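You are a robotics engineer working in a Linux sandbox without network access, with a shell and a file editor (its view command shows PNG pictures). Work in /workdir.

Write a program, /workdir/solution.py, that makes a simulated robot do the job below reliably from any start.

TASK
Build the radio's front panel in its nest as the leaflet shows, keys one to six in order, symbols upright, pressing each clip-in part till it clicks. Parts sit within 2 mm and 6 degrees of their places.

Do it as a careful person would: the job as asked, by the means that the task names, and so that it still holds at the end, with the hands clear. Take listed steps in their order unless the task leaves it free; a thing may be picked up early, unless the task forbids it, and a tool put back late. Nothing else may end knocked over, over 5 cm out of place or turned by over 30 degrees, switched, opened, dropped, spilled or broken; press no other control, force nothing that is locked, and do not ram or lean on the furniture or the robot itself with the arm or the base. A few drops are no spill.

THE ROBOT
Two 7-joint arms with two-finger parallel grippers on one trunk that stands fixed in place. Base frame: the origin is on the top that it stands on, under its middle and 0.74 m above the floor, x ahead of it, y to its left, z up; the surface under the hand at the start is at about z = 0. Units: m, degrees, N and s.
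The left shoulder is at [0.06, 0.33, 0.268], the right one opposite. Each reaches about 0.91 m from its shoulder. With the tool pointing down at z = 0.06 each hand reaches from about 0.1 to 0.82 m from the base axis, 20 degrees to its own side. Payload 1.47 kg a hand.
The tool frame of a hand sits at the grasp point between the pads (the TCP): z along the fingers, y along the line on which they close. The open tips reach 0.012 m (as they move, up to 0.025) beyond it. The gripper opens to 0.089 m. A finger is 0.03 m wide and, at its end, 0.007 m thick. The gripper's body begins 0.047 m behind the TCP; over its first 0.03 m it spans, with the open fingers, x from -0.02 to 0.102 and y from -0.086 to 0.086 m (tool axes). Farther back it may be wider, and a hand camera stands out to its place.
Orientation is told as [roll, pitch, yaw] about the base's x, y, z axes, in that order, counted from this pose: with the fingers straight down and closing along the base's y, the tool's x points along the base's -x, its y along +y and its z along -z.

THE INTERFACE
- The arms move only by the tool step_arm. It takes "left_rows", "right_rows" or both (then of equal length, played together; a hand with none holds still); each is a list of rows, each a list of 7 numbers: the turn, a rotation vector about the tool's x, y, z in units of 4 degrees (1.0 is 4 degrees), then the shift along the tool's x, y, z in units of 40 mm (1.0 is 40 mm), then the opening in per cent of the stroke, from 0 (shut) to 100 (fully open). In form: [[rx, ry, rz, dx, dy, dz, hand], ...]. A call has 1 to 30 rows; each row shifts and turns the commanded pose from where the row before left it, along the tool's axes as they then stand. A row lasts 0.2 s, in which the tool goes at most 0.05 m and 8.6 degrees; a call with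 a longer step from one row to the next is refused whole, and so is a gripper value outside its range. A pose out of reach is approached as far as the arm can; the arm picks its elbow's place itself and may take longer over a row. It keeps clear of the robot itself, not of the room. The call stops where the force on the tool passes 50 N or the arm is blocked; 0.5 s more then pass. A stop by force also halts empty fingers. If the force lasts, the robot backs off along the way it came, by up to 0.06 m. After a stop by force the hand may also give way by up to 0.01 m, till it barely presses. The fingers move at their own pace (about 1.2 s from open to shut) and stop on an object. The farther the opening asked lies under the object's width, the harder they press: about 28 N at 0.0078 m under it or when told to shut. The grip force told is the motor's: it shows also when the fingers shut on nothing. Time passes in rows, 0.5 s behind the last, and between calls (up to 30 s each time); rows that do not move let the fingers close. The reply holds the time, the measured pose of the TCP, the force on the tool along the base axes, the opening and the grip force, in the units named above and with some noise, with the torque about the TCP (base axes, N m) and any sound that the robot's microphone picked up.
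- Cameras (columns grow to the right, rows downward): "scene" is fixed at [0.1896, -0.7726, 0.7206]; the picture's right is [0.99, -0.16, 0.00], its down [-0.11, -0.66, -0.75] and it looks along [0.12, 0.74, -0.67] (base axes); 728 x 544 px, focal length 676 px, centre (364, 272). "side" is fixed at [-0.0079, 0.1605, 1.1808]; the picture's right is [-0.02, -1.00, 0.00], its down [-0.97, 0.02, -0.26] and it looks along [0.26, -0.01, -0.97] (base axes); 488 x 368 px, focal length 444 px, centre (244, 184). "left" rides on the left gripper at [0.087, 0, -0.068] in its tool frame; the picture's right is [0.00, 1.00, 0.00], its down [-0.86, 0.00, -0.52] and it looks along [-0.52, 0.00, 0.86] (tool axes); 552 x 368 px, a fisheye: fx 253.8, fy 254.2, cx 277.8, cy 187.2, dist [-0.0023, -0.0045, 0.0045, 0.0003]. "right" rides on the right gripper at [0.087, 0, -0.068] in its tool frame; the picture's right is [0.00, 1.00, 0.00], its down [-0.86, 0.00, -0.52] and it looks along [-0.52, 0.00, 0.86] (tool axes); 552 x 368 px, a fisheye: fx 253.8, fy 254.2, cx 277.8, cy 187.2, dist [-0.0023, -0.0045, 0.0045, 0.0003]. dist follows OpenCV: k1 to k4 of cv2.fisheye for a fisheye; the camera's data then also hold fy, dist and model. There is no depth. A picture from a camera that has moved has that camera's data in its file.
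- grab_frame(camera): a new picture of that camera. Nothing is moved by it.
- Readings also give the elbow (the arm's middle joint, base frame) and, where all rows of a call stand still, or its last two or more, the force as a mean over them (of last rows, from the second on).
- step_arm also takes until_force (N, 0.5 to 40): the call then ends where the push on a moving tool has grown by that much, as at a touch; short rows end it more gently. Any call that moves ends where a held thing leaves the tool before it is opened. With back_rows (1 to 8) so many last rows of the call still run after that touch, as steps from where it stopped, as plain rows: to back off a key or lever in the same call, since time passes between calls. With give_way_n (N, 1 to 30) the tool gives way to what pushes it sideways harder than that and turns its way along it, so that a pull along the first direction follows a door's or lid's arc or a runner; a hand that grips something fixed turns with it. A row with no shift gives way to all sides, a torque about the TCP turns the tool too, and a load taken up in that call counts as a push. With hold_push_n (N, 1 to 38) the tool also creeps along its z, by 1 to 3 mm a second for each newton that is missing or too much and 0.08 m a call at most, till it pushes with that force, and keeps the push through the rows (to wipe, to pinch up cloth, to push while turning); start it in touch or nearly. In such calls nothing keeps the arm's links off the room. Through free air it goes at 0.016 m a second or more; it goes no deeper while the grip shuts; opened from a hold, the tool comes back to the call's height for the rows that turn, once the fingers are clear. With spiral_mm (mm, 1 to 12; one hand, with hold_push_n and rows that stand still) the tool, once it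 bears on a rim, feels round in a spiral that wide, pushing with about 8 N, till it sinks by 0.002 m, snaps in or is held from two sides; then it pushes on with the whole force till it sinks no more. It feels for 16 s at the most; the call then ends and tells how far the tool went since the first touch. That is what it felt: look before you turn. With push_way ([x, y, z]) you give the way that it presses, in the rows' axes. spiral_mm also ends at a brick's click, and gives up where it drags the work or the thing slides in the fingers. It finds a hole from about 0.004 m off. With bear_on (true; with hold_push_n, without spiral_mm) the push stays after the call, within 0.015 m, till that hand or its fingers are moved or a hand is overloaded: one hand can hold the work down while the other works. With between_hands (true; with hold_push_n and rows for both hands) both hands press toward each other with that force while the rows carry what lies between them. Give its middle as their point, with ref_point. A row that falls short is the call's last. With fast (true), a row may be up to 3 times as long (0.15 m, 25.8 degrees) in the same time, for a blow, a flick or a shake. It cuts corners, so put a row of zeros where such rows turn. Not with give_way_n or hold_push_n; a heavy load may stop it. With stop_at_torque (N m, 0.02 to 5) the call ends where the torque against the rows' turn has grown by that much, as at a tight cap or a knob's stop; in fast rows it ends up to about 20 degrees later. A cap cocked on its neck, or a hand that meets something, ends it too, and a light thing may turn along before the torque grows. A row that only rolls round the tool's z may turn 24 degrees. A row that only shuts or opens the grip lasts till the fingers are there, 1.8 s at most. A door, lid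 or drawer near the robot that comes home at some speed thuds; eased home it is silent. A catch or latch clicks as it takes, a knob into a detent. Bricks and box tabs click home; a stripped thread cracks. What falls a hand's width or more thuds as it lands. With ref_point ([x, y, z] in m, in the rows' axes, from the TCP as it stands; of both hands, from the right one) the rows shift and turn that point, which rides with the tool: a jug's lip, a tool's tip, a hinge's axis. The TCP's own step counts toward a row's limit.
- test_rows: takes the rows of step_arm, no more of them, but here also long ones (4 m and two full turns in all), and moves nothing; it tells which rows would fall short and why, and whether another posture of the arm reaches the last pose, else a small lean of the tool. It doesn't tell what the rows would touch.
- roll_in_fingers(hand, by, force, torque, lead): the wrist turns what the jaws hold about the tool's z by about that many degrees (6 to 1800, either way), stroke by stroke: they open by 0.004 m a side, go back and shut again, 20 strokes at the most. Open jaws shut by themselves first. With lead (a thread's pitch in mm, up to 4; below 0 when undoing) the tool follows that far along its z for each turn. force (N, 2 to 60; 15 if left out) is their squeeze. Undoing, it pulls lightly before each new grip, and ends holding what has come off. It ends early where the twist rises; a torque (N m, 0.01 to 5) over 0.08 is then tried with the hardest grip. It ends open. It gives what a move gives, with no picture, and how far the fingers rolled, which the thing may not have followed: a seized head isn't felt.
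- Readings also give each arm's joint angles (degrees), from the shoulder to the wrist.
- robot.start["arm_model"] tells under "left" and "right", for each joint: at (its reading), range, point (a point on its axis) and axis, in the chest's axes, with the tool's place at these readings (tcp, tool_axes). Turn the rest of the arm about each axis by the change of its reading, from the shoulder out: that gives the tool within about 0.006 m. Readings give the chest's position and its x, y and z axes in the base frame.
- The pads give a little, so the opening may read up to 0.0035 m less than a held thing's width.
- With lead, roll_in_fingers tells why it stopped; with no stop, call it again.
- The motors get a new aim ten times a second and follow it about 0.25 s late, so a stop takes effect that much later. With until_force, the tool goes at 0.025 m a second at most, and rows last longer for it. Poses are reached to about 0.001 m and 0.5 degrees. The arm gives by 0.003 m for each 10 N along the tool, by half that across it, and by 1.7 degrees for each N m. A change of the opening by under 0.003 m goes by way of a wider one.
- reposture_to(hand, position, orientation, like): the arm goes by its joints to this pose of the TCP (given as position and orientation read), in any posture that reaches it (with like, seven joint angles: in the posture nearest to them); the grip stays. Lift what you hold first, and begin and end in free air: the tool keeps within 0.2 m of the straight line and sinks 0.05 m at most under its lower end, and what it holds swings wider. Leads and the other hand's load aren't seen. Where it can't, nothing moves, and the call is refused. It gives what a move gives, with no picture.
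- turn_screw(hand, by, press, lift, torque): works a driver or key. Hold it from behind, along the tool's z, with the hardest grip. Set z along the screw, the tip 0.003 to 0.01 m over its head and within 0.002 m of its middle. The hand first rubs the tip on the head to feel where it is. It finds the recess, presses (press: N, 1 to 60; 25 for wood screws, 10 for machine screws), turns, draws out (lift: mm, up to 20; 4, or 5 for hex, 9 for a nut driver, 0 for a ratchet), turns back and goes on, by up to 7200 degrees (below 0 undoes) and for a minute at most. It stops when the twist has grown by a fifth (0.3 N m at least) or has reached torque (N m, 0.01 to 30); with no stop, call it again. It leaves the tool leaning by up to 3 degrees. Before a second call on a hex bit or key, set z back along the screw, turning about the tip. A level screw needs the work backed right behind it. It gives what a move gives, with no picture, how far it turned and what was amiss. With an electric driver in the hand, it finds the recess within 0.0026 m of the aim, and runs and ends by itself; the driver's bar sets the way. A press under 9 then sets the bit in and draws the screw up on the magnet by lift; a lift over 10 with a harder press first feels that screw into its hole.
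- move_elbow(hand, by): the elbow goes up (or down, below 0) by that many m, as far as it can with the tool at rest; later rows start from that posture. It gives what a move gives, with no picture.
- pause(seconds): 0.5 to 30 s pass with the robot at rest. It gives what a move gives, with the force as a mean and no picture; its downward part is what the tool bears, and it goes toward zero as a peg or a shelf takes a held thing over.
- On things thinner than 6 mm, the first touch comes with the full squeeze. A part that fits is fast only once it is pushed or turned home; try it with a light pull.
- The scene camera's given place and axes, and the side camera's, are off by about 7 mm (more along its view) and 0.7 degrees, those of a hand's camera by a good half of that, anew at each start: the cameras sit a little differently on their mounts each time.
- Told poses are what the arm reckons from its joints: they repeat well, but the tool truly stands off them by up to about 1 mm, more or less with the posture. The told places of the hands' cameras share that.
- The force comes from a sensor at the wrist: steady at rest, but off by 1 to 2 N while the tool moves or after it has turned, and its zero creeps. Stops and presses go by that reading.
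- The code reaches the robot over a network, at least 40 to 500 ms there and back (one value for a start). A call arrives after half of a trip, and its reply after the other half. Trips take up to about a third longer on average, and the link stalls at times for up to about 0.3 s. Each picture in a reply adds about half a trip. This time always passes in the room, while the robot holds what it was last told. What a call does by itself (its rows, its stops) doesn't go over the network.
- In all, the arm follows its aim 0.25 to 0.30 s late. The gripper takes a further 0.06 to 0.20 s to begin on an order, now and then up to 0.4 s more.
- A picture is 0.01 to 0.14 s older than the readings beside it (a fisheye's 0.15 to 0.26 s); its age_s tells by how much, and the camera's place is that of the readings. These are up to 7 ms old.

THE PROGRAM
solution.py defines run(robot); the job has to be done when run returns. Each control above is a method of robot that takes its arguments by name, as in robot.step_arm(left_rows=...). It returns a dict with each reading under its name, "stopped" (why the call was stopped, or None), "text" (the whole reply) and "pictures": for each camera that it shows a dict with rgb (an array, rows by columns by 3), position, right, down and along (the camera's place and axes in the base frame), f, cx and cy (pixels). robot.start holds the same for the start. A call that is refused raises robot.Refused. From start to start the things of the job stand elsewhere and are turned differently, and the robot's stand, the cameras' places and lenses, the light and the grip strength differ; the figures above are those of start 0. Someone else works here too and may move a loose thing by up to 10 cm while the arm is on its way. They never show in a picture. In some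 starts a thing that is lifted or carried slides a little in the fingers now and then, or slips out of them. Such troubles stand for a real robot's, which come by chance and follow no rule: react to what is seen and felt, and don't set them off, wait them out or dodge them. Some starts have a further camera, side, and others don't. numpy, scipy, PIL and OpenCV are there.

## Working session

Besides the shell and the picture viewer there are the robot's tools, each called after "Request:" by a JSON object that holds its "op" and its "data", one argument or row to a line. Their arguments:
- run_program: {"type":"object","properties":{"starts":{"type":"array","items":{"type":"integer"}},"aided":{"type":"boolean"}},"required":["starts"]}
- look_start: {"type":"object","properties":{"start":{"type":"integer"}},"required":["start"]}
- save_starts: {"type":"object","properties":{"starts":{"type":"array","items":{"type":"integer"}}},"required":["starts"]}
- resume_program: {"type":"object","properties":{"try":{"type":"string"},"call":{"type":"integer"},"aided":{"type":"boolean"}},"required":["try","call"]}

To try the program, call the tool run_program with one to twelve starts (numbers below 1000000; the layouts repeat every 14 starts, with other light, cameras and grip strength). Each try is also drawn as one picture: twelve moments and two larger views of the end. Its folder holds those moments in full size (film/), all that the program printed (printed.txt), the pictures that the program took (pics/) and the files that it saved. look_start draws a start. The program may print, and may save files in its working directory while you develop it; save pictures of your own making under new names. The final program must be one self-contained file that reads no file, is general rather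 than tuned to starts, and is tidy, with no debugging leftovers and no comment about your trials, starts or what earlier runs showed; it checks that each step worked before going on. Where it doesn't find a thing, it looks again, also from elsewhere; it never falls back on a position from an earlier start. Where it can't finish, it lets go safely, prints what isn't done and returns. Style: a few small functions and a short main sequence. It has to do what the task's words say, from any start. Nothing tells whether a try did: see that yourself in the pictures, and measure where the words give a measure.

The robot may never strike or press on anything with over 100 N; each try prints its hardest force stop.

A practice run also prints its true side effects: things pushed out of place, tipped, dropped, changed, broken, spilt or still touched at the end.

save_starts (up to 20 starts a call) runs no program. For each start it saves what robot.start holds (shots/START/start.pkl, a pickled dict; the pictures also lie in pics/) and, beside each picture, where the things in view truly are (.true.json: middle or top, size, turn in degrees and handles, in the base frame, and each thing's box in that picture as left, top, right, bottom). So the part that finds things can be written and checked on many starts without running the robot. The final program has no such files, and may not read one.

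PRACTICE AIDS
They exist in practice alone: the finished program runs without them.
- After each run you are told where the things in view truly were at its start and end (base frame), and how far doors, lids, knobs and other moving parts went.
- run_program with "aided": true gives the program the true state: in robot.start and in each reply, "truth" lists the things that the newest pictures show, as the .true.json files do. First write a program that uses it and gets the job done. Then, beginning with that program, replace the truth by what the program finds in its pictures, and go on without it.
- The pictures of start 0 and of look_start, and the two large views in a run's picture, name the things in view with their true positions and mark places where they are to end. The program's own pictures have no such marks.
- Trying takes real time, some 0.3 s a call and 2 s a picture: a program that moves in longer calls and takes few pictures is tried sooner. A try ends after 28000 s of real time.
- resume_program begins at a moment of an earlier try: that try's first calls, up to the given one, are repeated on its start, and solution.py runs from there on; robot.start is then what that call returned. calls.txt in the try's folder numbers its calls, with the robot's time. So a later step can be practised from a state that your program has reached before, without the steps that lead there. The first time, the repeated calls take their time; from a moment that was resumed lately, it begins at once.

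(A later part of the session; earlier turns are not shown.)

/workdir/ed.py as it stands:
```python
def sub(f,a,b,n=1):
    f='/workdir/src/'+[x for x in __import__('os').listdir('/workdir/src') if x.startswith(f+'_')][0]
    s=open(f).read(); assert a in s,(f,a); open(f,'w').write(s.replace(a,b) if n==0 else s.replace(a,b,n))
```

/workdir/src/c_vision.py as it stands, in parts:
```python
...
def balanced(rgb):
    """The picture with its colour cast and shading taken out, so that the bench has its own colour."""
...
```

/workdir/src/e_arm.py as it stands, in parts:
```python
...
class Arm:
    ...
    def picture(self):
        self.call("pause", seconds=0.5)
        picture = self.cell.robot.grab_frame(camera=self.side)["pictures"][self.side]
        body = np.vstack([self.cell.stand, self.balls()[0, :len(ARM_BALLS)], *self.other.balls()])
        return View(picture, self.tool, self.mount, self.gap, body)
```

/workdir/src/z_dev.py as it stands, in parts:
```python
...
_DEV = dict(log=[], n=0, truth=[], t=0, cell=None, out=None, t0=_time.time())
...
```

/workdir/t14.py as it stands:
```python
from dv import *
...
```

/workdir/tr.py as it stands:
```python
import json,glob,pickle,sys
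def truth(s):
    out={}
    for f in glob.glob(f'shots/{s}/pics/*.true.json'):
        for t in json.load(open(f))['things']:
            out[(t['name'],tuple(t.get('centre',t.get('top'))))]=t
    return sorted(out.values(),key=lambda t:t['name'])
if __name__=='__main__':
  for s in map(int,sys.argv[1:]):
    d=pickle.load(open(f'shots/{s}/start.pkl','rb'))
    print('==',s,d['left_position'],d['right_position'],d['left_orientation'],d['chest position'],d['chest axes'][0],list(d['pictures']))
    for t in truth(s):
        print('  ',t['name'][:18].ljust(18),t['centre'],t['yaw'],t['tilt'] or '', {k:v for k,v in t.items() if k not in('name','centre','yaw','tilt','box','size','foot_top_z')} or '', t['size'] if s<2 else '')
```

```bash
cd /workdir && cat src/h_*.py src/z_dev.py; cat x4.py; cat dv.py; cat nd.sh nt.sh sh.sh ed.py
```

```text
# ---------------------------------------------------------------- handling

SLACK = 0.01  # the fingers open this much wider than a part


@dataclass
class Hold:
    """A way to hold a part."""

    tool: np.ndarray  # the tool's pose in the part's frame
    width: float
    cost: float
    fits: bool        # whether the part can be seated from it


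def holds(part, T):
    """The ways to take the part from above as it lies at T.  On a tipped part, they best lean toward its top."""
    face = FACES[(T @ FACES)[:, 2, 2].argmax()]
    upright = face[2, 2] > 0.5
    sides = (part.size[0], part.across) if upright else abs(part.size @ face[:3, :3])
    origin = pose(*np.multiply(part.tips, MM)) if upright else pose(*part.middle) @ face @ pose(z=(2 - sides[2] / 2) * MM)
    yaws = ANY_WAY if upright and part.turns == ANY_WAY else (0, 90, 180, 270)
    for yaw, pitch, shift in grid(yaws, (0, -15, 15, -30, 30), (0,) if yaws == ANY_WAY else (0, -0.3, 0.3)):
        length, width = sides[1::-1] if yaw % 180 else sides[:2]
        fits = upright and width == part.across and not (shift and part.clips)
        corner = np.sign(pitch) * part.size[2] * (0.8 - abs(pitch) / 75) * MM  # where the fingers' lower corner goes
        tips = origin @ pose(yaw=yaw) @ pose(shift * min(length, 100) * MM + corner)
        tips[0, 3] -= origin[0, 3] if upright and not fits else 0
        tool = tips @ turn(pitch=pitch) @ pose(-0.015 * np.sign(pitch), 0, fingertip(width * MM)) @ DOWN
        lean = abs(pitch) / part.size[2]
        if upright:
            cost = 10 * lean + 10 * abs(shift) + 20 * (not fits)
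        else:
            cost = 2 * lean + (5 - length / 10) * abs(shift) - 400 * max(apply(tool, (0, 0, -0.06))[2], 0)
        if width < 70:
            yield Hold(tool, width * MM, cost, fits)


def levelled(part, T):
    """The pose to grasp a part in that leans sideways on the bench: level, and as low as its lower edge."""
    if tilt(T) > 25 or apply(T, outline(part.shape))[:, 2].min() > 0.003:
        return T
    tips = pose(*np.multiply(part.tips, MM))
    return pose(z=-abs(T[2, 1]) * part.across / 2 * MM) @ T @ tips @ turn(roll=-np.degrees(T[2, 1])) @ inv(tips)


def make_room(cell, view, part, T, holds):
    """The holds, raised so that the fingers clear the bench and the panel, and dearer where other things are in their way."""
    feet = np.array([apply(T @ hold.tool, grid(np.linspace(-0.015, 0.015, 9), np.outer((-1, 1), hold.width / 2 + np.linspace(0.002, 0.014, 7)).flat,
                                               [fingertip(hold.width)])) for hold in holds])
    clutter = np.mean(sample(view.features[..., 0], view.project(feet)) * view.sees(feet, [(part.shape, T), *cell.scene]), 1)
    rises = np.maximum((heights(cell.built, feet) - feet[..., 2]).max(1), 0)
    return [replace(hold, tool=inv(T) @ pose(z=rise) @ T @ hold.tool, cost=hold.cost + 25 * ramp(crowd, 0.03, 0.15) + 40 * crowd + 5000 * rise)
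            for hold, crowd, rise in zip(holds, clutter, rises)]


def seatings(cell, arm, part, hold):
    """The ways to bring the part, so held, to its seat, and the tool's poses when it is home."""
    homes = part.seats(arm.nest) @ hold.tool
    drop = CARRY - (part.seat[2] + part.entry) * MM
    return cell.reach(pose(z=part.entry * MM) @ homes, 0, hold.width, [arm], drop), homes


def hover(cell, part, T, view, height):
    """Bring a hand over the part.  Gives the arm and the hold that it is ready for; after setbacks, it tries other holds."""
    choices = make_room(cell, view, part, T, list(holds(part, T)))
    tools = np.array([T @ hold.tool for hold in choices])
    costs = [hold.cost + 3 * max(cell.setbacks - 1, 0) * cell.random.normal() for hold in choices]
    ways = cell.reach(pose(z=0.002) @ tools, np.array(costs), choices[0].width + SLACK, cell.arms, height)
    ways = ((arm, i, q) for arm, i, q in ways if not choices[i].fits or seatings(cell, arm, part, choices[i])[0])
    arm, index = cell.approach(ways, pose(z=height) @ tools)
    arm.grip(choices[index].width + SLACK)
    return arm, choices[index]


def pick(cell, part, T, view):
    """Take the part up.  Gives the arm that has it and how it holds it."""
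    height = max(CARRY - apply(T, outline(part.shape))[:, 2].min(), 0.035)
    level = levelled(part, T)
    arm, hold = hover(cell, part, level, view, height)
    view = arm.picture()
    now, share = refine([view], part.shape, T, ON_BENCH, scene=cell.built)
    note(" hover", now @ pose(*part.middle), share, arm.side, hold.tool @ DOWN, hold.cost, hold.fits, part=part)
    if share < 0.45 or norm(now[:3, 3] - T[:3, 3]) > 0.004:
        cell.map.forget(T[:3, 3], 0.12 + extent(part.shape))
        cell.map.add(view, cell.scene)
        raise Trouble("it has been moved")
    now = now @ inv(T) @ level
    target = now @ hold.tool
    arm.slide(pose(z=0.025) @ target)
    arm.push(0.025, 4, 0.003)
    if arm.tool[2, 3] > target[2, 3] + (2 - min(part.tips[2], 0)) * MM:
        arm.rise(height)
        raise Trouble("the fingers met something")
    arm.grip(max(hold.width - part.squeeze * MM, 0))
    cell.map.forget(T[:3, 3], 0.012 + extent(part.shape))
    tool = inv(now) @ arm.tool
    tool[:3, 3] -= tool[:3, 1] * (tool[:3, 1] @ (tool[:3, 3] - hold.tool[:3, 3]))  # the fingers centre the part
    arm.carry(part, tool)
    arm.rise(height)
    return arm, replace(hold, tool=tool)


def let_go(arm, opening):
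    """Open the fingers and draw them away."""
    arm.load = []
    arm.grip(opening)
    arm.slide(arm.aim @ pose(z=arm.tool[2, 3] - CLEAR), 0.014)
    if arm.tool[2, 3] < CLEAR - 0.01:
        arm.rise(CLEAR - arm.tool[2, 3])


def hand_over(cell, giver, part, hold):
    """Let the other hand take a tipped part by its top, if it has room to.  Gives the arm that then has it, and its hold."""
    def room(choice):
        a, b = hand_balls(choice.width + SLACK / 2), hand_balls(hold.width)
        return ball_gaps(np.c_[apply(inv(hold.tool) @ choice.tool, a[:, :3]), a[:, 3]], b).min()

    taker, back = giver.other, pose(z=-0.07)
    new = max(holds(part, np.eye(4)), key=lambda choice: min(room(choice), 0.02) - 1e-4 * choice.cost * (1 + tilt(choice.tool @ DOWN)))
    note(" room", room(new), new.tool @ DOWN)
    if room(new) < 0.005:
        return giver, hold
    poses = np.array([twist([*cell.random.uniform((0.25, -0.15, 0.16), (0.45, 0.15, 0.3)), *spin])
                      for spin in Rotation.random(1500, cell.random).as_rotvec()])
    poses = poses[np.maximum((poses @ hold.tool)[:, 2, 2], (poses @ new.tool)[:, 2, 2]) < 0.25]
    takes = {i: q for _, i, q in cell.reach(poses @ new.tool @ back, 0, new.width, [taker])[::-1]}
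    ways = ((arm, i, q) for arm, i, q in cell.reach(poses @ hold.tool, 0, hold.width, [giver])
            if i in takes and ball_gaps(taker.balls(takes[i]), giver.balls(q)).min() > 0.03
            and taker.chain.solve(poses[[i]] @ new.tool, takes[i][0])[1][0])
    _, index = cell.approach(ways, poses @ hold.tool)
    taker.grip(new.width + SLACK)
    taker.travel(takes[index][0], poses[index] @ new.tool @ back)
    T, share = refine([giver.picture(), taker.picture()], part.shape, poses[index], (1, 1, 1, 1, 1, 1), scene=[(finger_shape(giver.gap), giver.tool)])
    note(" handover", poses[index], inv(poses[index]) @ T, share, part=part)
    taker.slide(poses[index] @ new.tool, 0.005, until_force=4)
    note(" taker", inv(poses[index] @ new.tool) @ taker.tool)
    if norm((inv(poses[index] @ new.tool) @ taker.tool)[:3, 3]) > 0.002:
        taker.slide(taker.aim @ back)
        return giver, hold
    taker.grip(max(new.width - part.squeeze * MM, 0))
    giver.load = []
    giver.grip(hold.width + SLACK)
    giver.slide(giver.aim @ back)
    taker.carry(part, new.tool)
    return taker, new


def put_down(cell, arm, part, hold):
    """Put the held part on a clear place, as nearly upright as the hand can hold it there."""
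    top = (DOWN @ inv(hold.tool))[:3, 2]
    leaning = pose(yaw=heading(top)) @ turn(pitch=-min(tilt(hold.tool @ DOWN), 52)) @ pose(yaw=-heading(top)) @ DOWN
    hand, lying = hand_balls(hold.width + SLACK), leaning @ inv(hold.tool)
    lowest = min(*apply(lying, outline(part.shape))[:, 2], *apply(leaning, hand[:, :3])[:, 2] - hand[:, 3])
    resting = pose(*-apply(lying, part.middle)[:2], -lowest) @ leaning
    places, lacks = cell.map.clearings(max(extent(part.shape) + 0.025, 0.07))
    tools = np.array([pose(*place[:2], 0, yaw) @ resting for place in places for yaw in range(0, 360, 45)])
    _, index = cell.approach(cell.reach(pose(z=0.002) @ tools, 500 * np.repeat(lacks, 8), hold.width, [arm], CARRY), pose(z=CARRY) @ tools)
    arm.slide(pose(z=0.025) @ tools[index])
    arm.push(0.027, 3, 0.002)
    let_go(arm, hold.width + SLACK)
    note(" put down", tools[index] @ inv(hold.tool) @ pose(*part.middle), lacks[index // 8], part=part)
    cell.map.forget(places[index // 8], extent(part.shape) + 0.06)
    cell.look(places[index // 8], 0.2 + extent(part.shape))


def press_home(arm, home, clicks):
    """Press ever harder on a part that is nearly home, till one more click is heard.  Tells whether it was."""
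    for force in (15, 21, 28):
        if arm.cell.sounds.count("snap") == clicks and arm.tool[2, 3] < home[2, 3] + 0.0045:
            arm.push(0.016, force)
            note(" more", inv(home) @ arm.tool, force, arm.cell.sounds[-12:])
    return arm.cell.sounds.count("snap") > clicks


def lower(arm, part, home):
    """Bring the part down to its seat and, if it clips in, press till it clicks.  Tells whether it is home."""
    entry, clicks = pose(z=part.entry * MM) @ home, arm.cell.sounds.count("snap")
    arm.slide(pose(z=0.004) @ entry, 0.012)
    arm.slide(entry)
    arm.push(part.entry * MM + 0.006, 9 if part.clips else 3)
    note(" down", (arm.tool - home)[:3, 3] * 1000, part=part)
    if not part.clips:
        return arm.tool[2, 3] < home[2, 3] + max(part.fall + 1.5, 4) * MM
    if not press_home(arm, home, clicks):
        arm.rub(np.zeros((10, 6)), spiral_mm=3, hold_push_n=12)
        note(" spiral", (arm.tool - home)[:3, 3] * 1000, part=part)
    return press_home(arm, home, clicks)


def seat(cell, arm, part, hold):
    """Carry the held part to its seat, bring it home and let it go."""
    ways, homes = seatings(cell, arm, part, hold)
    above = pose(z=CARRY - part.seat[2] * MM) @ homes
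    _, index = cell.approach(ways, above)
    view = arm.picture()
    held, share = refine([view], part.shape, view.tool @ inv(hold.tool), (2, 2, 0, 0, 0, 1), scene=cell.built)
    note(" held", hold.tool @ inv(view.tool) @ held, share, "exp", view.tool @ inv(hold.tool) @ pose(*part.middle), part=part)
    if not lower(arm, part, homes[index]):
        arm.slide(above[index], 0.012)
        raise Trouble("it does not go into its seat")
    let_go(arm, hold.width + 0.0036)


def tamp(cell, part):
    """With shut fingers, press a part in its seat till it clicks, or rub it about till it lies flat."""
    top = part.seats(cell.nest)[0] @ pose(0, part.tips[1] * MM, part.size[2] * MM + fingertip(0))
    homes = np.array([top @ pose(yaw=yaw) @ DOWN for yaw in (0, 90, 180, 270)])
    arm, index = cell.approach(cell.reach(homes, np.array([3, 0, 3, 0]) * part.clips, 0, cell.arms, CLEAR - top[2, 3]),
                               pose(z=CLEAR - top[2, 3]) @ homes)
    arm.grip(0)
    for size in (0,) if part.clips else (0.004, 0.006, 0.008, 0):
        arm.slide(pose(z=0.016) @ homes[index], 0.012)
        arm.push(0.02, 3)
        note(" feel", part.name, arm.tool[2, 3] - top[2, 3], part=part)
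        if arm.tool[2, 3] < top[2, 3] + 0.001 or not size:
            break
        corners = size * np.array([(0, 0), (0, 1), (0, -1), (0, 0), (1, 0), (-1, 0), (0, 0)])
        arm.rub([(0, 0, 0, *leg / 0.16, 0) for leg in np.diff(corners, axis=0) for _ in range(4)], hold_push_n=4)
    if part.clips:
        press_home(arm, top, cell.sounds.count("snap"))
    cell.mislaid = abs(arm.tool[2, 3] - top[2, 3]) > 0.002
    arm.rise(CLEAR - arm.tool[2, 3])
    if cell.mislaid:
        raise Trouble(f"the {part.name} does not lie in its seat")


# ---------------------------------------------------------------- the job

def set_up(cell):
    """Find the nest and the leaflet, and learn how the hands' cameras sit."""
    cell.furnish(find_nest(cell))
    for arm in cell.arms:
        arm.grip(0.03)
    for arm in cell.arms:
        calibrate(cell, arm)
    cell.furnish(cell.arms[0].nest, find_leaflet(cell))


def attempt(cell, part):
    """Find a part, take it and seat it.  One that can't be seated as it is held is put down afresh."""
    T, view = find(cell, part)
    errors = inv(part.seats(cell.nest)) @ T
    if part.shape is not RING and any((norm(errors[:, :2, 3], axis=1) < 0.003) & (norm(rotvec(errors), axis=1) < 0.2)):
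        return tamp(cell, part)
    arm, hold = pick(cell, part, T, view)
    try:
        if tilt(T) > 60:
            arm, hold = hand_over(cell, arm, part, hold)
        if not hold.fits:
            raise Trouble("it lies awkwardly")
        seat(cell, arm, part, hold)
    finally:
        if len(arm.load):
            put_down(cell, arm, part, hold)
    if part.fall:
        tamp(cell, part)


def fit(cell, part):
    """Fit a part, starting over after each setback."""
    for cell.setbacks in range(12):
        cell.fallen = cell.setbacks >= (1 if cell.fallen else 3)
        try:
            note("== " + part.name)
            attempt(cell, part)
            note(" done", part=part)
            return cell.built.append((part.shape, part.seats(cell.nest)[0]))
        except Trouble as trouble:
            note("TROUBLE", trouble, part=part)
            print(f"{part.name}: {trouble}")
    raise Trouble(f"the {part.name} could not be fitted")


def secure(cell, fitted):
    """If a clip was heard to pop, press on the fitted parts, those near the last one first, till all have clicked."""
    clipped = sorted((part for part in fitted if part.clips), key=lambda part: norm(np.subtract(part.seat, fitted[-1].seat)))
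    for part in clipped:
        if cell.sounds.count("snap") - cell.sounds.count("pop") < len(clipped):
            tamp(cell, part)
    cell.sounds = "snap" * len(clipped)


def run(robot):
    cell, fitted = Cell(robot), []
    try:
        set_up(cell)
        for part in PARTS:
            fit(cell, part)
            secure(cell, [*fitted, part])
            fitted.append(part)
        print("The front panel is built.")
    except Trouble as trouble:
        print(f"Stopped, as {trouble}.  Not done: {', '.join(part.name for part in PARTS[len(fitted):])}.")


# ---- dev wrapper (not part of the final program)
import pickle as _pk, time as _time, traceback as _tb
np.set_printoptions(suppress=True, precision=2, linewidth=220)
_DEV = dict(log=[], n=0, truth=[], t=0, cell=None, out=None, t0=_time.time())
_NAMES = {"light guide": "guide", "display": "display", "power key": "power", "eject key": "eject", "bezel": "bezel", "slot trim": "trim",
          "left ring": "ring", "right ring": "ring", "left knob": "fascia knob", "right knob": "fascia knob",
          **{f"key {i + 1}": w for i, w in enumerate("one two three four five six".split())}}


def _fmt(x):
    if isinstance(x, np.ndarray) and x.shape == (4, 4):
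        return "<%.1f %.1f %.1f | %.1f %.1f %.1f>" % (*x[:3, 3] * 1000, *Rotation.from_matrix(x[:3, :3]).as_euler("xyz", degrees=True))
    if isinstance(x, (float, np.floating)):
        return "%.3f" % x
    return str(x)


def _w(s):
    if _DEV["out"] is None:
        _DEV["out"] = open("notes.txt", "w")
    _DEV["out"].write(s + "\n"); _DEV["out"].flush()


def note(tag, *a, part=None):
    s = f"{_DEV['t']:.0f}s #{_DEV['n']} {tag} " + " ".join(map(_fmt, a))
    if part is not None:
        s += "".join(f"  TRUE {np.array(t['centre']) * 1000} {t['yaw']} {t['tilt']}" for t in _DEV["truth"] if _NAMES[part.name] in t["name"])
    _w(s)


class _Spy:
    def __init__(s, robot):
        s.r, s.start, s.Refused = robot, robot.start, robot.Refused
        s.last = robot.start

    def __getattr__(s, name):
        def f(**k):
            _DEV["n"] += 1
            try:
                d = getattr(s.r, name)(**k)
            except s.r.Refused as e:
                _DEV["n"] -= 1
                note("REFUSED", name, str(e)[:100], k.get("hand"), np.array(k.get("like", 0)), s.last["left_joint angles"], s.last["right_joint angles"]); raise
            _DEV["t"] = d.get("t", _DEV["t"]); _DEV["truth"] = d.get("truth", _DEV["truth"])
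            if name == "grab_frame":
                p = dict(d["pictures"][k["camera"]]); p["rgb"] = cv2.imencode(".png", p["rgb"])[1]
                _pk.dump((k["camera"], p, {a: b for a, b in s.last.items() if a not in ("pictures", "text")}, d.get("truth")), open("v%04d.pkl" % _DEV["n"], "wb"))
            else:
                s.last = d
                side = k.get("hand") or ("left" if "left_rows" in k else "right" if "right_rows" in k else None)
                if side:
                    _w(f"      . #{_DEV['n']} {d['t']} {name[:4]} {side[0]} {np.array(d[side + '_position']) * 1000} {d[side + '_orientation']} F{d[side + '_contact_force']} g{d[side + '_finger_gap'] * 1000:.1f}/{d[side + '_grasp_force']} {(d['stopped'] or '')[:110]} {d.get('heard') or ''}")
            _DEV["log"].append((_DEV["n"], name, k, {a: b for a, b in d.items() if a not in ("pictures", "text")}))
            return d
        return f


_run = run
_cell_init = Cell.__init__
def _ci(self, robot):
    _DEV["cell"] = self; _cell_init(self, robot)
Cell.__init__ = _ci


def run(robot):
    try:
        globals().get("dev_main", _run)(_Spy(robot))
    except Exception:
        _w(_tb.format_exc()); print(_tb.format_exc()[-900:])
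    c = _DEV["cell"]
    _pk.dump(dict(log=_DEV["log"], start={a: b for a, b in robot.start.items() if a != "pictures"},
                  grasps=_DEV.get("grasps"), cal={a.side: (a.mount, getattr(a, "nest", None)) for a in c.arms}, scene=[T for _, T in c.scene]), open("log.pkl", "wb"))
    print("dev: robot time", _DEV["t"], "real", round(_time.time() - _DEV["t0"]), "cpu", round(_time.process_time()))

# ---- dev: drop parts on purpose to practise the recovery
_seat = seat
_H = dict(left=0, rng=None)
def seat(cell, arm, part, hold):
    rng = _H["rng"]
    if not _H["left"]:
        return _seat(cell, arm, part, hold)
    _H["left"] -= 1
    nest = rng.random() < _H["pnest"]
    here = arm.tool[:3, 3]
    at = apply(cell.nest, rng.uniform((-.125, -.07, 0), (.125, .07, 0))) if nest else here + (cell.nest[:3, 3] - here) * rng.uniform(0, .15)
    lean = rng.choice([0, 25, 55]) if nest else rng.uniform(70, 120)
    if part.shape in (BEZEL, GUIDE): lean = rng.choice([0, 15])
    for z in np.arange(0.06, 0.2, 0.012):
        tools = np.array([pose(*at[:2], z, rng.uniform(0, 360)) @ turn(roll=lean) @ pose(yaw=rng.choice([0, 180] if part.size[0] > 50 else [0, 90, 180, 270]) + rng.normal() * 10) @ hold.tool for _ in range(30)])
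        ways = [w for w in cell.reach(tools, 0, hold.width, [arm]) if arm.clearance(arm.balls(w[2][0]), cell.airspace).min() > 0]
        with suppress(NoWay):
            cell.approach(ways, tools); break
    else:
        return _seat(cell, arm, part, hold)
    note("DROP", "nest" if nest else "bench", lean, z)
    arm.grip(hold.width + 0.02)


def dev_main(robot):
    seed = int(abs(robot.start["left_position"][0] * 1e4 + robot.start["right_position"][1] * 1e7 + robot.start["pictures"]["left"]["rgb"].sum()))
    rng = _H["rng"] = np.random.default_rng(seed); _H["pnest"] = 0.45
    cell = Cell(robot); set_up(cell); fitted = []
    parts = [PARTS[i] for i in ((0, 1, 2, 3, 4, 8, 9) if seed % 2 else (10, 11, 12, 13, 14, 15))]
    for part in parts:
        _H["left"] = 2 if part.shape in (TRIM, DISPLAY) else 1
        if _DEV["t"] > 1700: break
        try:
            fit(cell, part); secure(cell, [*fitted, part]); fitted.append(part)
        except Trouble as t:
            print(t)


_attempt = attempt
def attempt(cell, part):
    if _DEV["t"] > 1900: raise RuntimeError("dev time")
    return _attempt(cell, part)
_print = print
def print(*a):
    if not str(a[0]).endswith(("fingers", "awkwardly")): _print(*a)
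"dev helpers"
import glob,pickle,time,os,json,sys
for _f in sorted(glob.glob('/workdir/src/[a-h]_*.py')): exec(compile(open(_f).read(),_f,'exec'))
from vis import sheet,NOM
np.set_printoptions(suppress=True,precision=2,linewidth=220)
def toolof(d,s):
    T=pose(*d[s+'_position']); T[:3,:3]=Rotation.from_euler('xyz',d[s+'_orientation'],degrees=True).as_matrix(); return T@DOWN
def lv(f):
    d,l=pickle.load(open(f,'rb')); s=list(d['pictures'])[0]; return View(d['pictures'][s],toolof(l,s),NOM.copy(),l[s+'_finger_gap'],np.zeros((0,4)))
def sv(n,s):
    d=pickle.load(open(f'shots/{n}/start.pkl','rb')); return View(d['pictures'][s],toolof(d,s),NOM.copy(),d[s+'_finger_gap'],np.zeros((0,4)))
def over(v,things,z=2,crop=True,scene=(),gamma=0.8,found=False,text=None,pad=25):
    im=cv2.resize((255*(np.clip(v.rgb,0,255)/255)**gamma).astype(np.uint8)[...,::-1],None,fx=z,fy=z,interpolation=cv2.INTER_CUBIC); A=[]
    for shape,T in things:
        p,q,n,w=v.edges(shape,inv(v.camera)@T,1.5,scene)
        u=np.round((v.project(apply(T,p))+.5)*z-.5).astype(int); im[u[:,1],u[:,0]]=(0,0,255); A.append(u)
        if found: u=np.round((q[w>0]+.5)*z-.5).astype(int); im[u[:,1],u[:,0]]=(0,255,0)
    A=np.vstack(A) if A else []
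    if crop and len(A): a=np.maximum(A.min(0)-pad,0); b=A.max(0)+pad; im=im[a[1]:b[1],a[0]:b[0]].copy()
    if text: cv2.putText(im,text,(2,12),0,0.4,(0,255,255))
    return im
def xyy(T): return np.r_[T[:3,3]*1000,heading(T[:3,0])]
STARTS=sorted(int(x) for x in os.listdir('/workdir/shots'))
def rv(d,n,mount=None):
    "view n of a recorded run"
    s,p,l,tr=pickle.load(open(f'{d}/v{n:04d}.pkl','rb')); p['rgb']=cv2.imdecode(p['rgb'],1)
    if mount is None: mount=pickle.load(open(f'{d}/log.pkl','rb'))['cal'][s][0] if os.path.exists(f'{d}/log.pkl') else CAMERA
    v=View(p,toolof(l,s),mount,l[s+'_finger_gap'],np.zeros((0,4))); v.raw=p['rgb']; v.truth=tr; v.state=l; v.side=s; return v
def note(*a,**k): pass
class Rec:
    "a recorded run: cell at any call, views with body"
    class Refused(Exception): pass
    def __init__(s,d):
        s.dir=d if '/' in d else glob.glob(f'/workdir/runs/{d}*')[0]; s.L=pickle.load(open(s.dir+'/log.pkl','rb')); s.start=s.L['start']; s.log={n:(a,k,r) for n,a,k,r in s.L['log']}
        s.cell=Cell(s); s.cell.furnish(*s.L['scene'][:2]); s.pics=sorted(int(f[-8:-4]) for f in glob.glob(s.dir+'/v*.pkl'))
        for a in s.cell.arms: a.mount,a.nest=s.L['cal'][a.side]
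    def at(s,n):
        while n and 'left_position' not in s.log[n][2]: n-=1
        s.cell.state=s.log[n][2] if n else s.start; return s.cell
    def view(s,n):
        side=s.log[n][1]['camera']; c=s.at(n); a=c.arms[side=='right']; v=rv(s.dir,n,a.mount)
        v.body=np.vstack([c.stand,a.balls()[0,:len(ARM_BALLS)],*a.other.balls()]); return v
#!/bin/sh
./nt.sh $1 ${2:-0} ${3:-99999} 400 | grep -v "==\| down\| more\| held\| feel\|calibrate\|leaflet\| nest <\|crowded\|no route\|REFUSED" | sed 's/^[0-9]*s //; s/\([0-9]\)\.[0-9]\([ >]\)/\1\2/g; s/\(0\.[0-9][0-9]\)[0-9]/\1/g; s/\. / /g; s/\.\]/]/g; s/TROUBLE/!!/; s/TRUE /T/g; s/ | /|/' | cut -c1-${4:-140}
#!/bin/sh
# nt.sh dir from to [width]
awk -v a=${2:-0} -v b=${3:-99999} '{ if (match($0,/#[0-9]+/)) { n=substr($0,RSTART+1,RLENGTH-1)+0; if (n>=a && n<=b) print } }' runs/$1/notes.txt | grep -v "^      \.\|    symbol\|    examine\|variant\| guess" | sed 's/  */ /g; s/\.0 / /g' | cut -c1-${4:-170}
#!/bin/sh
# sh.sh dir from to [width]
awk -v a=$2 -v b=$3 '{ if (match($0,/#[0-9]+/)) { n=substr($0,RSTART+1,RLENGTH-1)+0; if (n>=a && n<=b) print } }' $1/notes.txt | grep -v "   examine\|   symbol\| guess" | sed 's/^      \. //; s/stopped in row \([0-9]*\) ([a-z]* hand): the force on the tool changed by as much as was asked; the commanded pose now[ l]*/UF\1 /' | cut -c1-${4:-200}
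def sub(f,a,b,n=1):
    f='/workdir/src/'+[x for x in __import__('os').listdir('/workdir/src') if x.startswith(f+'_')][0]
    s=open(f).read(); assert a in s,(f,a); open(f,'w').write(s.replace(a,b) if n==0 else s.replace(a,b,n))
```

```bash
cd /workdir && ./nd.sh 023_start154 0 99999 130 | head -90
```

```text
#45 close <399 530 0|0 0 179> 0.93 0.93 1 0 T[398 531 9] 180 0
#49 hover <398 531 8|0 0 179> 0.91 left <0 -22 35 | 0 0 180> 0.00 True T[398 531 9] 180 0
#54 DROP nest 15 0.08
#56 !! it is not in the fingers T[301 255 37] 127 0
#68 nest search <300 252 30|-179 -0 -53> 0.77 T[301 255 37] 127 0
#80 study <301 255 37|0 -0 126> 0.83 0.63 0 0 T[301 255 37] 127 0
#84 hover <301 255 37|0 -0 126> 0.60 left <-0 -22 35 | 0 0 0> 0.00 True T[301 255 37] 127 0
#96 done T[287 170 37] -90 0
#100 close <366 390 0|0 0 55> 0.91 0.91 1 0 T[361 382 6] 56 0
#104 hover <367 391 6|0 0 55> 0.82 left <0 0 31 | 0 0 180> 0.00 True T[361 382 6] 56 0
#109 DROP bench 113.484 0.19
#111 !! it is not in the fingers T[366 363 170] 137 114
#123 nest search <240 169 32|-8 2 -90> 0.41 T[289 344 5] -174 90
#135 study <240 170 31|92 -0 -89> 0.38 0.47 0 0 T[289 344 5] -174 90
#139 hover <240 170 31|92 -0 -89> 0.00 left <30 38 5 | 90 0 180> 77.418 False T[289 344 5] -174 90
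#139 !! it has been moved T[289 344 5] -174 90
#151 nest search <240 168 31|80 -0 90> 0.45 T[289 344 5] -174 90
#163 study <242 168 38|-96 4 -92> 0.37 0.40 0 0 T[289 344 5] -174 90
#166 close <288 345 0|0 0 6> 0.83 0.43 1 0 T[289 344 5] -174 90
#178 study <289 343 5|-166 0 -174> 0.80 0.95 0 0 T[289 344 5] -174 90
#182 hover <289 344 5|-166 0 -174> 0.87 left <-30 -0 -18 | -180 0 -180> 14.397 False T[289 344 5] -174 90
#186 room 0.02 <30 0 31|0 0 0>
#194 handover <424 107 238|-117 61 145> <0 0 -0 | 1 0 0> 0.23 T[423 102 237] 146 69
#195 taker <-0 0 0|0 0 0>
#209 !! it lies awkwardly T[ 60 116 5] 0 90
#215 close <461 775 0|0 0 179> 0.51 0.45 1 0 T[ 60 116 5] 0 90
#218 close <60 115 0|0 0 0> 0.76 0.28 1 0 T[ 60 116 5] 0 90
#233 study <59 113 5|-163 -0 -179> 0.84 0.92 0 0 T[ 60 116 5] 0 90
#240 hover <58 114 5|-163 -0 179> 0.96 left <34 -0 -22 | -180 30 -180> 18.360 False T[ 60 116 5] 0 90
#244 room 0.03 <-30 0 31|0 0 0>
#253 handover <291 -54 277|-103 -48 -110> <0 -1 -0 | -0 0 -0> 0.24 T[297 -57 275] 71 53
#254 taker <0 0 1|-0 -0 0>
#266 !! it lies awkwardly T[347 -65 5] 0 90
#269 close <345 -64 0|0 0 -0> 0.76 0.31 1 0 T[347 -65 5] 0 90
#281 study <346 -65 5|-164 -0 179> 0.80 0.95 0 0 T[347 -65 5] 0 90
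#285 hover <346 -65 5|-164 -0 179> 0.93 right <30 -1 -18 | -180 0 -180> 16.934 False T[347 -65 5] 0 90
#290 !! it is not in the fingers T[269 -23 5] 0 90
#303 nest search <240 169 34|-174 -1 89> 0.38 T[269 -23 5] 0 90
#315 study <240 169 31|-90 1 -86> 0.40 0.36 0 0 T[269 -23 5] 0 90
#318 close <268 -21 0|0 0 0> 0.75 0.30 1 0 T[269 -23 5] 0 90
#331 study <268 -23 4|-165 -0 -179> 0.80 0.93 0 0 T[269 -23 5] 0 90
#335 hover <268 -23 4|-165 -0 -179> 0.87 right <30 -0 -18 | -180 0 -180> 15.997 False T[269 -23 5] 0 90
#339 room 0.02 <-30 0 31|0 0 0>
#347 handover <317 77 200|-91 -25 9> <-0 -0 -1 | -0 -1 0> 0.25 T[317 83 201] -170 150
#348 taker <0 0 0|-0 -0 -0>
#353 !! it is not in the fingers T[349 -54 6] -170 0
#366 nest search <241 168 32|166 2 -90> 0.40 T[349 -54 6] -170 0
#378 study <243 170 43|92 0 89> 0.36 0.47 0 0 T[349 -54 6] -170 0
#382 hover <243 170 43|92 0 89> 0.00 left <-4 31 5 | 90 0 -150> 31.270 False T[349 -54 6] -170 0
#382 !! it has been moved T[349 -54 6] -170 0
#394 nest search <241 168 31|-82 -0 90> 0.50 T[349 -54 6] -170 0
#406 study <242 168 41|79 -8 89> 0.38 0.46 0 0 T[349 -54 6] -170 0
#411 hover <242 168 41|79 -8 89> 0.00 right <30 22 6 | 90 0 180> -0.35 False T[349 -54 6] -170 0
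#411 !! it has been moved T[349 -54 6] -170 0
#427 nest search <242 169 32|100 -0 89> 0.50 T[349 -54 6] -170 0
#439 study <239 168 47|76 4 91> 0.33 0.30 0 0 T[349 -54 6] -170 0
#448 close <324 -58 0|0 0 9> 0.78 0.70 1 0 T[349 -54 6] -170 0
#460 study <349 -52 7|-19 -0 -170> 0.41 0.79 0 0 T[349 -54 6] -170 0
#464 hover <348 -52 7|-19 -0 -170> 0.77 right <-0 0 34 | 0 -15 180> 12.500 True T[349 -54 6] -170 0
#470 DROP bench 89.710 0.09
#472 !! it is not in the fingers T[350 -48 5] -21 90
#486 nest search <240 169 31|-99 0 89> 0.48 T[350 -48 5] -21 90
#498 study <244 169 32|-89 -6 93> 0.39 0.33 0 0 T[350 -48 5] -21 90
#503 close <349 -47 0|0 0 159> 0.85 0.30 1 0 T[350 -48 5] -21 90
#515 study <350 -49 5|166 -0 -21> 0.81 0.86 0 0 T[350 -48 5] -21 90
#519 hover <349 -49 5|166 -0 -20> 0.93 left <-4 0 -22 | -180 -30 -180> 21.428 False T[350 -48 5] -21 90
#523 room 0.01 <30 0 31|0 0 0>
#534 handover <325 -130 294|95 11 3> <1 0 1 | 0 -1 -0> 0.20 T[ 325 -137 294] 3 165
#535 taker <-0 -0 0|0 0 0>
#546 !! it lies awkwardly T[ 489 -281 5] 90 90
#549 close <489 -279 0|0 0 89> 0.79 0.28 1 0 T[ 489 -281 5] 90 90
#561 study <487 -280 5|160 0 -90> 0.77 0.94 0 0 T[ 489 -281 5] 90 90
#565 hover <487 -280 5|160 0 -90> 0.94 right <30 1 -19 | 180 0 0> 22.382 False T[ 489 -281 5] 90 90
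#569 room 0.02 <-30 0 31|0 0 0>
#577 handover <437 -6 234|87 4 -139> <-0 1 -0 | -3 -1 -0> 0.62 T[434 0 235] 41 161
#578 taker <0 0 0|-0 -0 0>
#591 !! it lies awkwardly T[ 308 -316 5] 135 90
#594 close <308 -316 0|0 0 135> 0.85 0.41 1 0 T[ 308 -316 5] 135 90
#607 study <307 -316 5|-177 0 -44> 0.81 0.69 0 0 T[ 308 -316 5] 135 90
#611 hover <308 -317 5|-177 0 -45> 0.70 right <30 -0 -14 | -180 0 -180> 0.88 False T[ 308 -316 5] 135 90
#615 room 0.02 <-30 0 31|0 0 0>
#622 handover <310 -68 258|106 82 -148> <0 -1 0 | 0 -0 -0> 0.43 T[309 -63 260] 32 83
#623 taker <-0 -0 0|0 0 0>
#635 !! it lies awkwardly T[385 655 5] -45 90
#638 close <135 424 0|0 0 -2> 0.98 0.97 1 0 T[168 331 4] -47 0 T[135 424 4] -3 0
#642 hover <134 422 4|0 0 -2> 0.82 left <1 1 29 | 0 -30 -126> 37.500 True T[168 331 4] -47 0 T[135 424 4] -3 0
#647 DROP bench 77.568 0.07
#649 !! it is not in the fingers T[168 331 4] -47 0 T[145 360 20] -79 71
#664 nest search <370 110 23|-56 -12 -126> 0.09 T[168 331 4] -47 0 T[145 360 20] -79 71
#668 close <168 330 0|0 0 0> 0.91 0.91 1 0 T[168 331 4] -47 0 T[145 360 20] -79 71
```

```bash
cd /workdir && cp -r src src_bak_0930 && python3 - <<'E'
from ed import sub
sub('c','''        self.rgb = balanced(np.float32(picture["rgb"]))
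        self.features = features(cv2.GaussianBlur(self.rgb, (0, 0), 0.6))
''','''        self.raw = picture["rgb"]
''')
sub('c','''    @property
    def camera(self):''','''    @property
    @functools.lru_cache(maxsize=14)
    def rgb(self):
        return balanced(np.float32(self.raw))

    @property
    @functools.lru_cache(maxsize=14)
    def features(self):
        return features(cv2.GaussianBlur(self.rgb, (0, 0), 0.6))

    @property
    def camera(self):''')
sub('z','''            _DEV["n"] += 1
''','''            _DEV["n"] += 1
            if _res.getrusage(0).ru_maxrss > 480000 or _time.time() - _DEV["t0"] > 2700:
                raise RuntimeError(f"watchdog: {_res.getrusage(0).ru_maxrss // 1000} MB, {_time.time() - _DEV['t0']:.0f} s")
''')
sub('z','traceback as _tb','traceback as _tb, resource as _res')
sub('z','''round(_time.process_time()))''','''round(_time.process_time()), "MB", _res.getrusage(0).ru_maxrss // 1000)''')
E
cat mock.py; cat t14.py; du -sh runs; df -h /workdir | tail -1
```

```text
"kinematic mock robot rendering my own shapes; catches plain bugs"
import sys,glob,pickle,os,time
for _f in sorted(glob.glob('/workdir/src/[a-z]_*.py')): exec(compile(open(_f).read(),_f,'exec'))
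from tr import truth
class Mock:
    class Refused(Exception): pass
    def __init__(s,n):
        s.start=pickle.load(open(f'/workdir/shots/{n}/start.pkl','rb')); s.d={k:v for k,v in s.start.items() if k!='pictures'}
        s.ch={k:Chain(s.start,k) for k in('left','right')}; s.T={k:s.ch[k].poses(np.array(s.d[k+'_joint angles']))[0] for k in s.ch}
        s.N=pose(0.295,-0.17,0,-45) if n%14 in(1,6,8,13) else pose(0.287,0.17,0,-90)
        s.fixed=[(NEST,s.N),([Prism(rect(420,305,0,152.5),-0.1,0,WHITE)],s.N@pose(0.03,0.265)@LEAFLET_LEAN)]; s.things=[]; s.held=None
        for t in truth(n):
            p=next(p for p in PARTS if _NAMES[p.name] in t['name']); sh=list(p.shape)
            if p.symbol:
                for st in p.symbol:
                    st=np.reshape(st,(-1,2))/10
                    for a,b in zip(st,st[1:]):
                        u=(b-a)/norm(b-a)*.7; v=u[::-1]*[-1,1]; sh.append(Prism(np.array([a-u/2-v,b+u/2-v,b+u/2+v,a-u/2+v]),19,19.05,WHITE))
            s.things.append([sh,pose(*t['centre'][:2],0.01 if p.shape is GUIDE else 0,t['yaw']),p])
    def rep(s,k,**x):
        s.d=dict(s.d); T=s.T[k]; s.d[k+'_position']=T[:3,3].tolist(); s.d[k+'_orientation']=np.round(Rotation.from_matrix((T@DOWN)[:3,:3]).as_euler('xyz',degrees=True),1).tolist(); s.d.update(stopped=None,heard=None); s.d.update(x)
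        if s.held and s.held[0]==k: s.held[1][1]=T@s.held[2]
        return s.d
    def pause(s,seconds): s.d['t']+=seconds; return s.rep('left')
    def reposture_to(s,hand,position,orientation,like):
        T=twist([*position,*Rotation.from_euler('xyz',orientation,degrees=True).as_rotvec()])@DOWN; q,ok=s.ch[hand].solve(T[None],np.array(like)); s.T[hand]=T
        s.d['t']=round(s.d['t']+1+abs(q[0]-s.d[hand+'_joint angles']).max()/45,1); return s.rep(hand,**{hand+'_joint angles':q[0].tolist()})
    def step_arm(s,left_rows=None,right_rows=None,**o):
        k='left' if left_rows else 'right'; x={}
        for r in left_rows or right_rows:
            assert norm(r[3:6])*.04<=.05 and norm(r[:3])*4<=8.6,r
            s.T[k]=s.T[k]@twist([*np.multiply(r[3:6],.04),*np.radians(np.multiply(r[:3],4))]); s.rep(k); s.d['t']=round(s.d['t']+.2,1)
            if s.held and 'until_force' in o:
                p=s.held[1][2]; L=inv(s.N)@s.held[1][1]
                if L[2,3]<((p.seat[2]+p.fall)*MM if abs(L[0,3])<.12 and abs(L[1,3])<.07 else 0): x=dict(stopped="row's line",heard='snap'); break
            if not s.held and 'until_force' in o and r[6]==0 and s.T[k][2,3]<.0489: x=dict(stopped="row's line"); break
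        g=r[6]/100*STROKE
        if s.held and s.held[0]==k and g>s.held[1][2].across*MM: s.held=None
        for t in s.things:
            if not s.held and g<t[2].across*MM<s.d[k+'_finger_gap'] and norm(apply(s.T[k],(0,0,.025))-t[1][:3,3])<.026: s.held=(k,t,inv(s.T[k])@t[1])
        x[k+'_finger_gap']=s.held[1][2].across*MM if s.held and s.held[0]==k else g
        x[k+'_joint angles']=s.ch[k].solve(s.T[k][None],np.array(s.d[k+'_joint angles']))[0][0].tolist()
        return s.rep(k,**x)
    def grab_frame(s,camera):
        p=dict(s.start['pictures'][camera]); v=View.__new__(View); v.focal=np.array([p['f'],p['fy']]); v.centre=np.array([p['cx'],p['cy']])-.4; v.bend=np.r_[p['dist'][::-1],1]; v.tool=s.T[camera]; v.mount=CAMERA
        px=np.stack(np.meshgrid(np.arange(552),np.arange(368)),-1).reshape(-1,2); R=v.rays(px)@v.camera[:3,:3].T; col=np.tile(BENCH,(len(R),1)); dep=np.full(len(R),np.inf)
        for sh,T in s.fixed+[t[:2] for t in s.things]:
            c=T[:3,3]-v.eye; m=np.flatnonzero(norm(np.cross(R,c),axis=1)<extent(sh)); d,cc=trace([(sh,T)],v.eye,R[m]); b=d<dep[m]; dep[m[b]]=d[b]; col[m[b]]=np.nan_to_num(cc[b],nan=110)
        p['rgb']=np.uint8(cv2.GaussianBlur(col.reshape(368,552,3),(0,0),0.6)); return dict(pictures={camera:p})
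if __name__=='__main__':
    m=Mock(int(sys.argv[1])); os.makedirs('/tmp/mock'+sys.argv[1],exist_ok=True); os.chdir('/tmp/mock'+sys.argv[1])
    import cProfile,pstats; cProfile.run('run(m)','prof'); pstats.Stats('prof',stream=open('prof.txt','w')).sort_stats('cumtime').print_stats('workdir',40)
from dv import *
import resource
print('base',rss())
R=Rec('022_start146'); c=R.cell; print(rss())
for n in R.pics[:120]:
    v=R.view(n); c.map.add(v,c.scene)
print(v.rgb.dtype,v.rgb.nbytes>>20,v.features.nbytes>>20,'views held',len(set(map(id,c.map.views.flat))),'rss',rss())
1.8G	runs
/dev/vda        252G  3.3G   78G   5% /
```

```bash
cd /workdir && ./nd.sh 023_start154 668 99999 130 | head -36; echo; ./nd.sh 023_start158 0 99999 130 | head -40
```

```text
#668 close <168 330 0|0 0 0> 0.91 0.91 1 0 T[168 331 4] -47 0 T[145 360 20] -79 71
#681 study <168 330 5|-2 0 88> 0.85 0.91 0 0 T[168 331 4] -47 0 T[145 360 20] -79 72
#685 hover <168 330 5|-2 0 91> 0.95 left <-0 -2 29 | 0 -30 72> 38.036 True T[168 331 4] -47 0 T[145 360 20] -79 72
#688 !! the fingers met something T[168 331 4] -47 0 T[145 360 20] -79 71
#691 close <168 330 0|0 0 -1> 0.91 0.90 1 0 T[168 331 4] -47 0 T[145 360 20] -79 71
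#703 study <168 330 4|-2 0 81> 0.85 0.89 0 0 T[168 331 4] -47 0 T[145 360 20] -79 71
#707 hover <167 330 4|-2 0 81> 0.92 left <-0 -2 29 | 0 -30 90> 50.88 True T[168 331 4] -47 0 T[145 360 20] -79 71
#720 done T[255 266 38] -39 0 T[143 365 21] -78 70
#726 close <403 -163 0|0 0 -1> 0.60 0.25 1 0 T[255 266 38] -39 0 T[140 369 20] -81 70
#750 close <-14 -336 0|0 0 0> 0.58 0.28 1 0 T[255 266 38] -39 0 T[140 369 20] -81 70
#754 close <382 -223 0|0 0 -2> 0.62 0.21 1 0 T[255 266 38] -39 0 T[140 369 20] -81 70
#757 close <402 -165 0|0 0 8> 0.61 0.18 1 0 T[255 266 38] -39 0 T[141 369 20] -81 70
#802 close <-11 323 0|0 0 5> 0.60 0.40 1 0 T[255 266 38] -39 0 T[141 369 20] -81 70
#802 !! it is not to be seen T[255 266 38] -39 0 T[141 369 20] -81 70

#48 close <389 -198 10|0 0 92> 0.97 0.90 1 0 T[ 390 -199 12] -87 0
#60 study <389 -198 11|0 -0 -87> 0.99 0.72 0 0 T[ 390 -199 12] -87 0
#64 hover <389 -199 11|0 -0 -87> 0.83 right <0 0 20 | 0 0 180> 0.86 True T[ 390 -199 12] -87 0
#69 DROP bench 15 0.06
#71 !! it is not in the fingers T[ 381 -184 9] -13 9
#85 nest search <246 162 42|80 0 89> -0.19 T[ 381 -184 9] -13 9
#91 close <380 -182 10|0 0 167> 0.92 0.40 1 0 T[ 381 -184 9] -13 9
#103 study <381 -184 8|-8 -2 166> 0.99 0.76 0 0 T[ 381 -184 9] -13 9
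#107 hover <381 -184 8|-8 -2 166> 0.73 right <30 -0 20 | 0 0 0> 34.027 True T[ 381 -184 9] -13 9
#124 done T[303 170 22] 90 0
#127 close <-77 356 14|180 0 90> 0.80 0.16 1 0 T[ 98 -128 7] -136 0
#140 study <-93 339 6|-104 83 -108> 0.95 0.26 0 0 T[ 98 -128 7] -136 0
#144 hover <-95 339 6|-104 83 -95> 0.11 left <-24 -4 -2 | 180 -60 180> 274.154 False T[ 98 -128 7] -136 0
#144 !! it has been moved T[ 98 -128 7] -136 0
#150 close <98 -127 0|0 0 -136> 0.90 0.62 1 0 T[ 98 -128 7] -136 0
#154 hover <98 -128 7|0 0 -136> 0.76 right <0 -0 32 | 0 15 180> 10.71 True T[ 98 -128 7] -136 0
#159 DROP bench 87.840 0.10
#161 !! it is not in the fingers T[ 156 -177 7] 126 180
#175 nest search <298 165 33|178 0 -90> 0.05 T[ 156 -177 7] 126 180
#181 close <156 -176 14|180 0 125> 0.94 0.49 1 0 T[ 156 -177 7] 126 180
#193 study <156 -177 6|-179 0 -54> 0.94 0.57 0 0 T[ 156 -177 7] 126 180
#197 hover <155 -176 6|-179 0 -54> 0.56 right <-34 -0 -15 | -180 -30 -180> 2.886 False T[ 156 -177 7] 126 180
#201 room 0.02 <30 0 28|0 0 0>
#209 handover <353 -36 240|145 77 -146> <-0 1 1 | -0 2 -0> 0.34 T[355 -31 239] 34 101
#210 taker <0 -0 0|-0 0 -0>
#222 !! it lies awkwardly T[275 549 7] -90 0
#225 close <275 548 0|0 0 -89> 0.93 0.71 1 0 T[275 549 7] -90 0
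#237 study <276 548 6|0 0 -90> 0.70 0.68 0 0 T[275 549 7] -90 0
#241 hover <275 548 6|0 0 -89> 0.75 left <0 0 28 | 0 0 -0> 0.00 True T[275 549 7] -90 0
#246 DROP bench 83.891 0.09
#248 !! it is not in the fingers T[284 530 7] -149 0
#261 nest search <300 173 33|180 0 -90> 0.01 T[284 530 7] -149 0
#266 close <-66 -354 14|-180 0 91> 0.72 0.28 1 0 T[284 530 7] -149 0
#284 study <-84 -340 10|-179 1 88> 0.87 0.22 0 0 T[284 530 7] -149 0
#285 !! no hand can get there T[284 530 7] -149 0
#289 close <553 260 14|180 0 25> 0.77 0.57 1 0 T[284 530 7] -149 0
#304 study <569 251 23|-94 1 175> 0.80 0.24 0 0 T[284 530 7] -149 0
#304 !! no hand can get there T[284 530 7] -149 0
#307 close <547 259 14|180 0 60> 0.60 0.08 1 0 T[284 530 7] -149 0
#321 study <557 239 1|-174 -3 174> 0.88 0.27 0 0 T[284 530 7] -149 0
```

```bash
cd /workdir && for d in runs/0[012]*; do case $d in *023*) continue;; esac; [ -f $d/notes.txt ] && { n=$(grep -c " hover" $d/notes.txt); grep -q DROP $d/notes.txt && h=HOOK || h=; echo "$d lifts $n $h"; grep "not in the fingers" $d/notes.txt | cut -c1-150; } ; done 2>/dev/null | grep -v "lifts 0" | tail -60
```

```text
runs/015_start0 lifts 16 
runs/015_start1 lifts 16 
runs/019_start0 lifts 13 
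581s #298 TROUBLE it is not in the fingers  TRUE [411. 495.  15.] -179.0 5
runs/019_start1 lifts 11 
runs/019_start3 lifts 2 
runs/019_start4 lifts 16 
runs/019_start8 lifts 3 
125s #60 TROUBLE it is not in the fingers  TRUE [ 638. -374.   12.] -57.0 0
152s #74 TROUBLE it is not in the fingers  TRUE [ 639. -374.   12.] -57.0 0
184s #89 TROUBLE it is not in the fingers  TRUE [ 300. -156.   30.] -31.0 0
runs/019_start9 lifts 2 
runs/022_start141 lifts 13 
runs/022_start142 lifts 16 
runs/022_start145 lifts 17 
528s #297 TROUBLE it is not in the fingers  TRUE [451. 405.   9.] 9.0 0
runs/022_start146 lifts 23 
130s #69 TROUBLE it is not in the fingers  TRUE [ 610. -297.    2.] -20.0 0
375s #196 TROUBLE it is not in the fingers  TRUE [ 610. -297.    2.] -20.0 0
runs/022_start147 lifts 18 
728s #389 TROUBLE it is not in the fingers  TRUE [469. 233.   4.] 78.0 0  TRUE [301. 542.   4.] -37.0 0
runs/022_start149 lifts 18 
runs/022_start150 lifts 10 
203s #97 TROUBLE it is not in the fingers  TRUE [453. -23.   7.] -111.0 180
```

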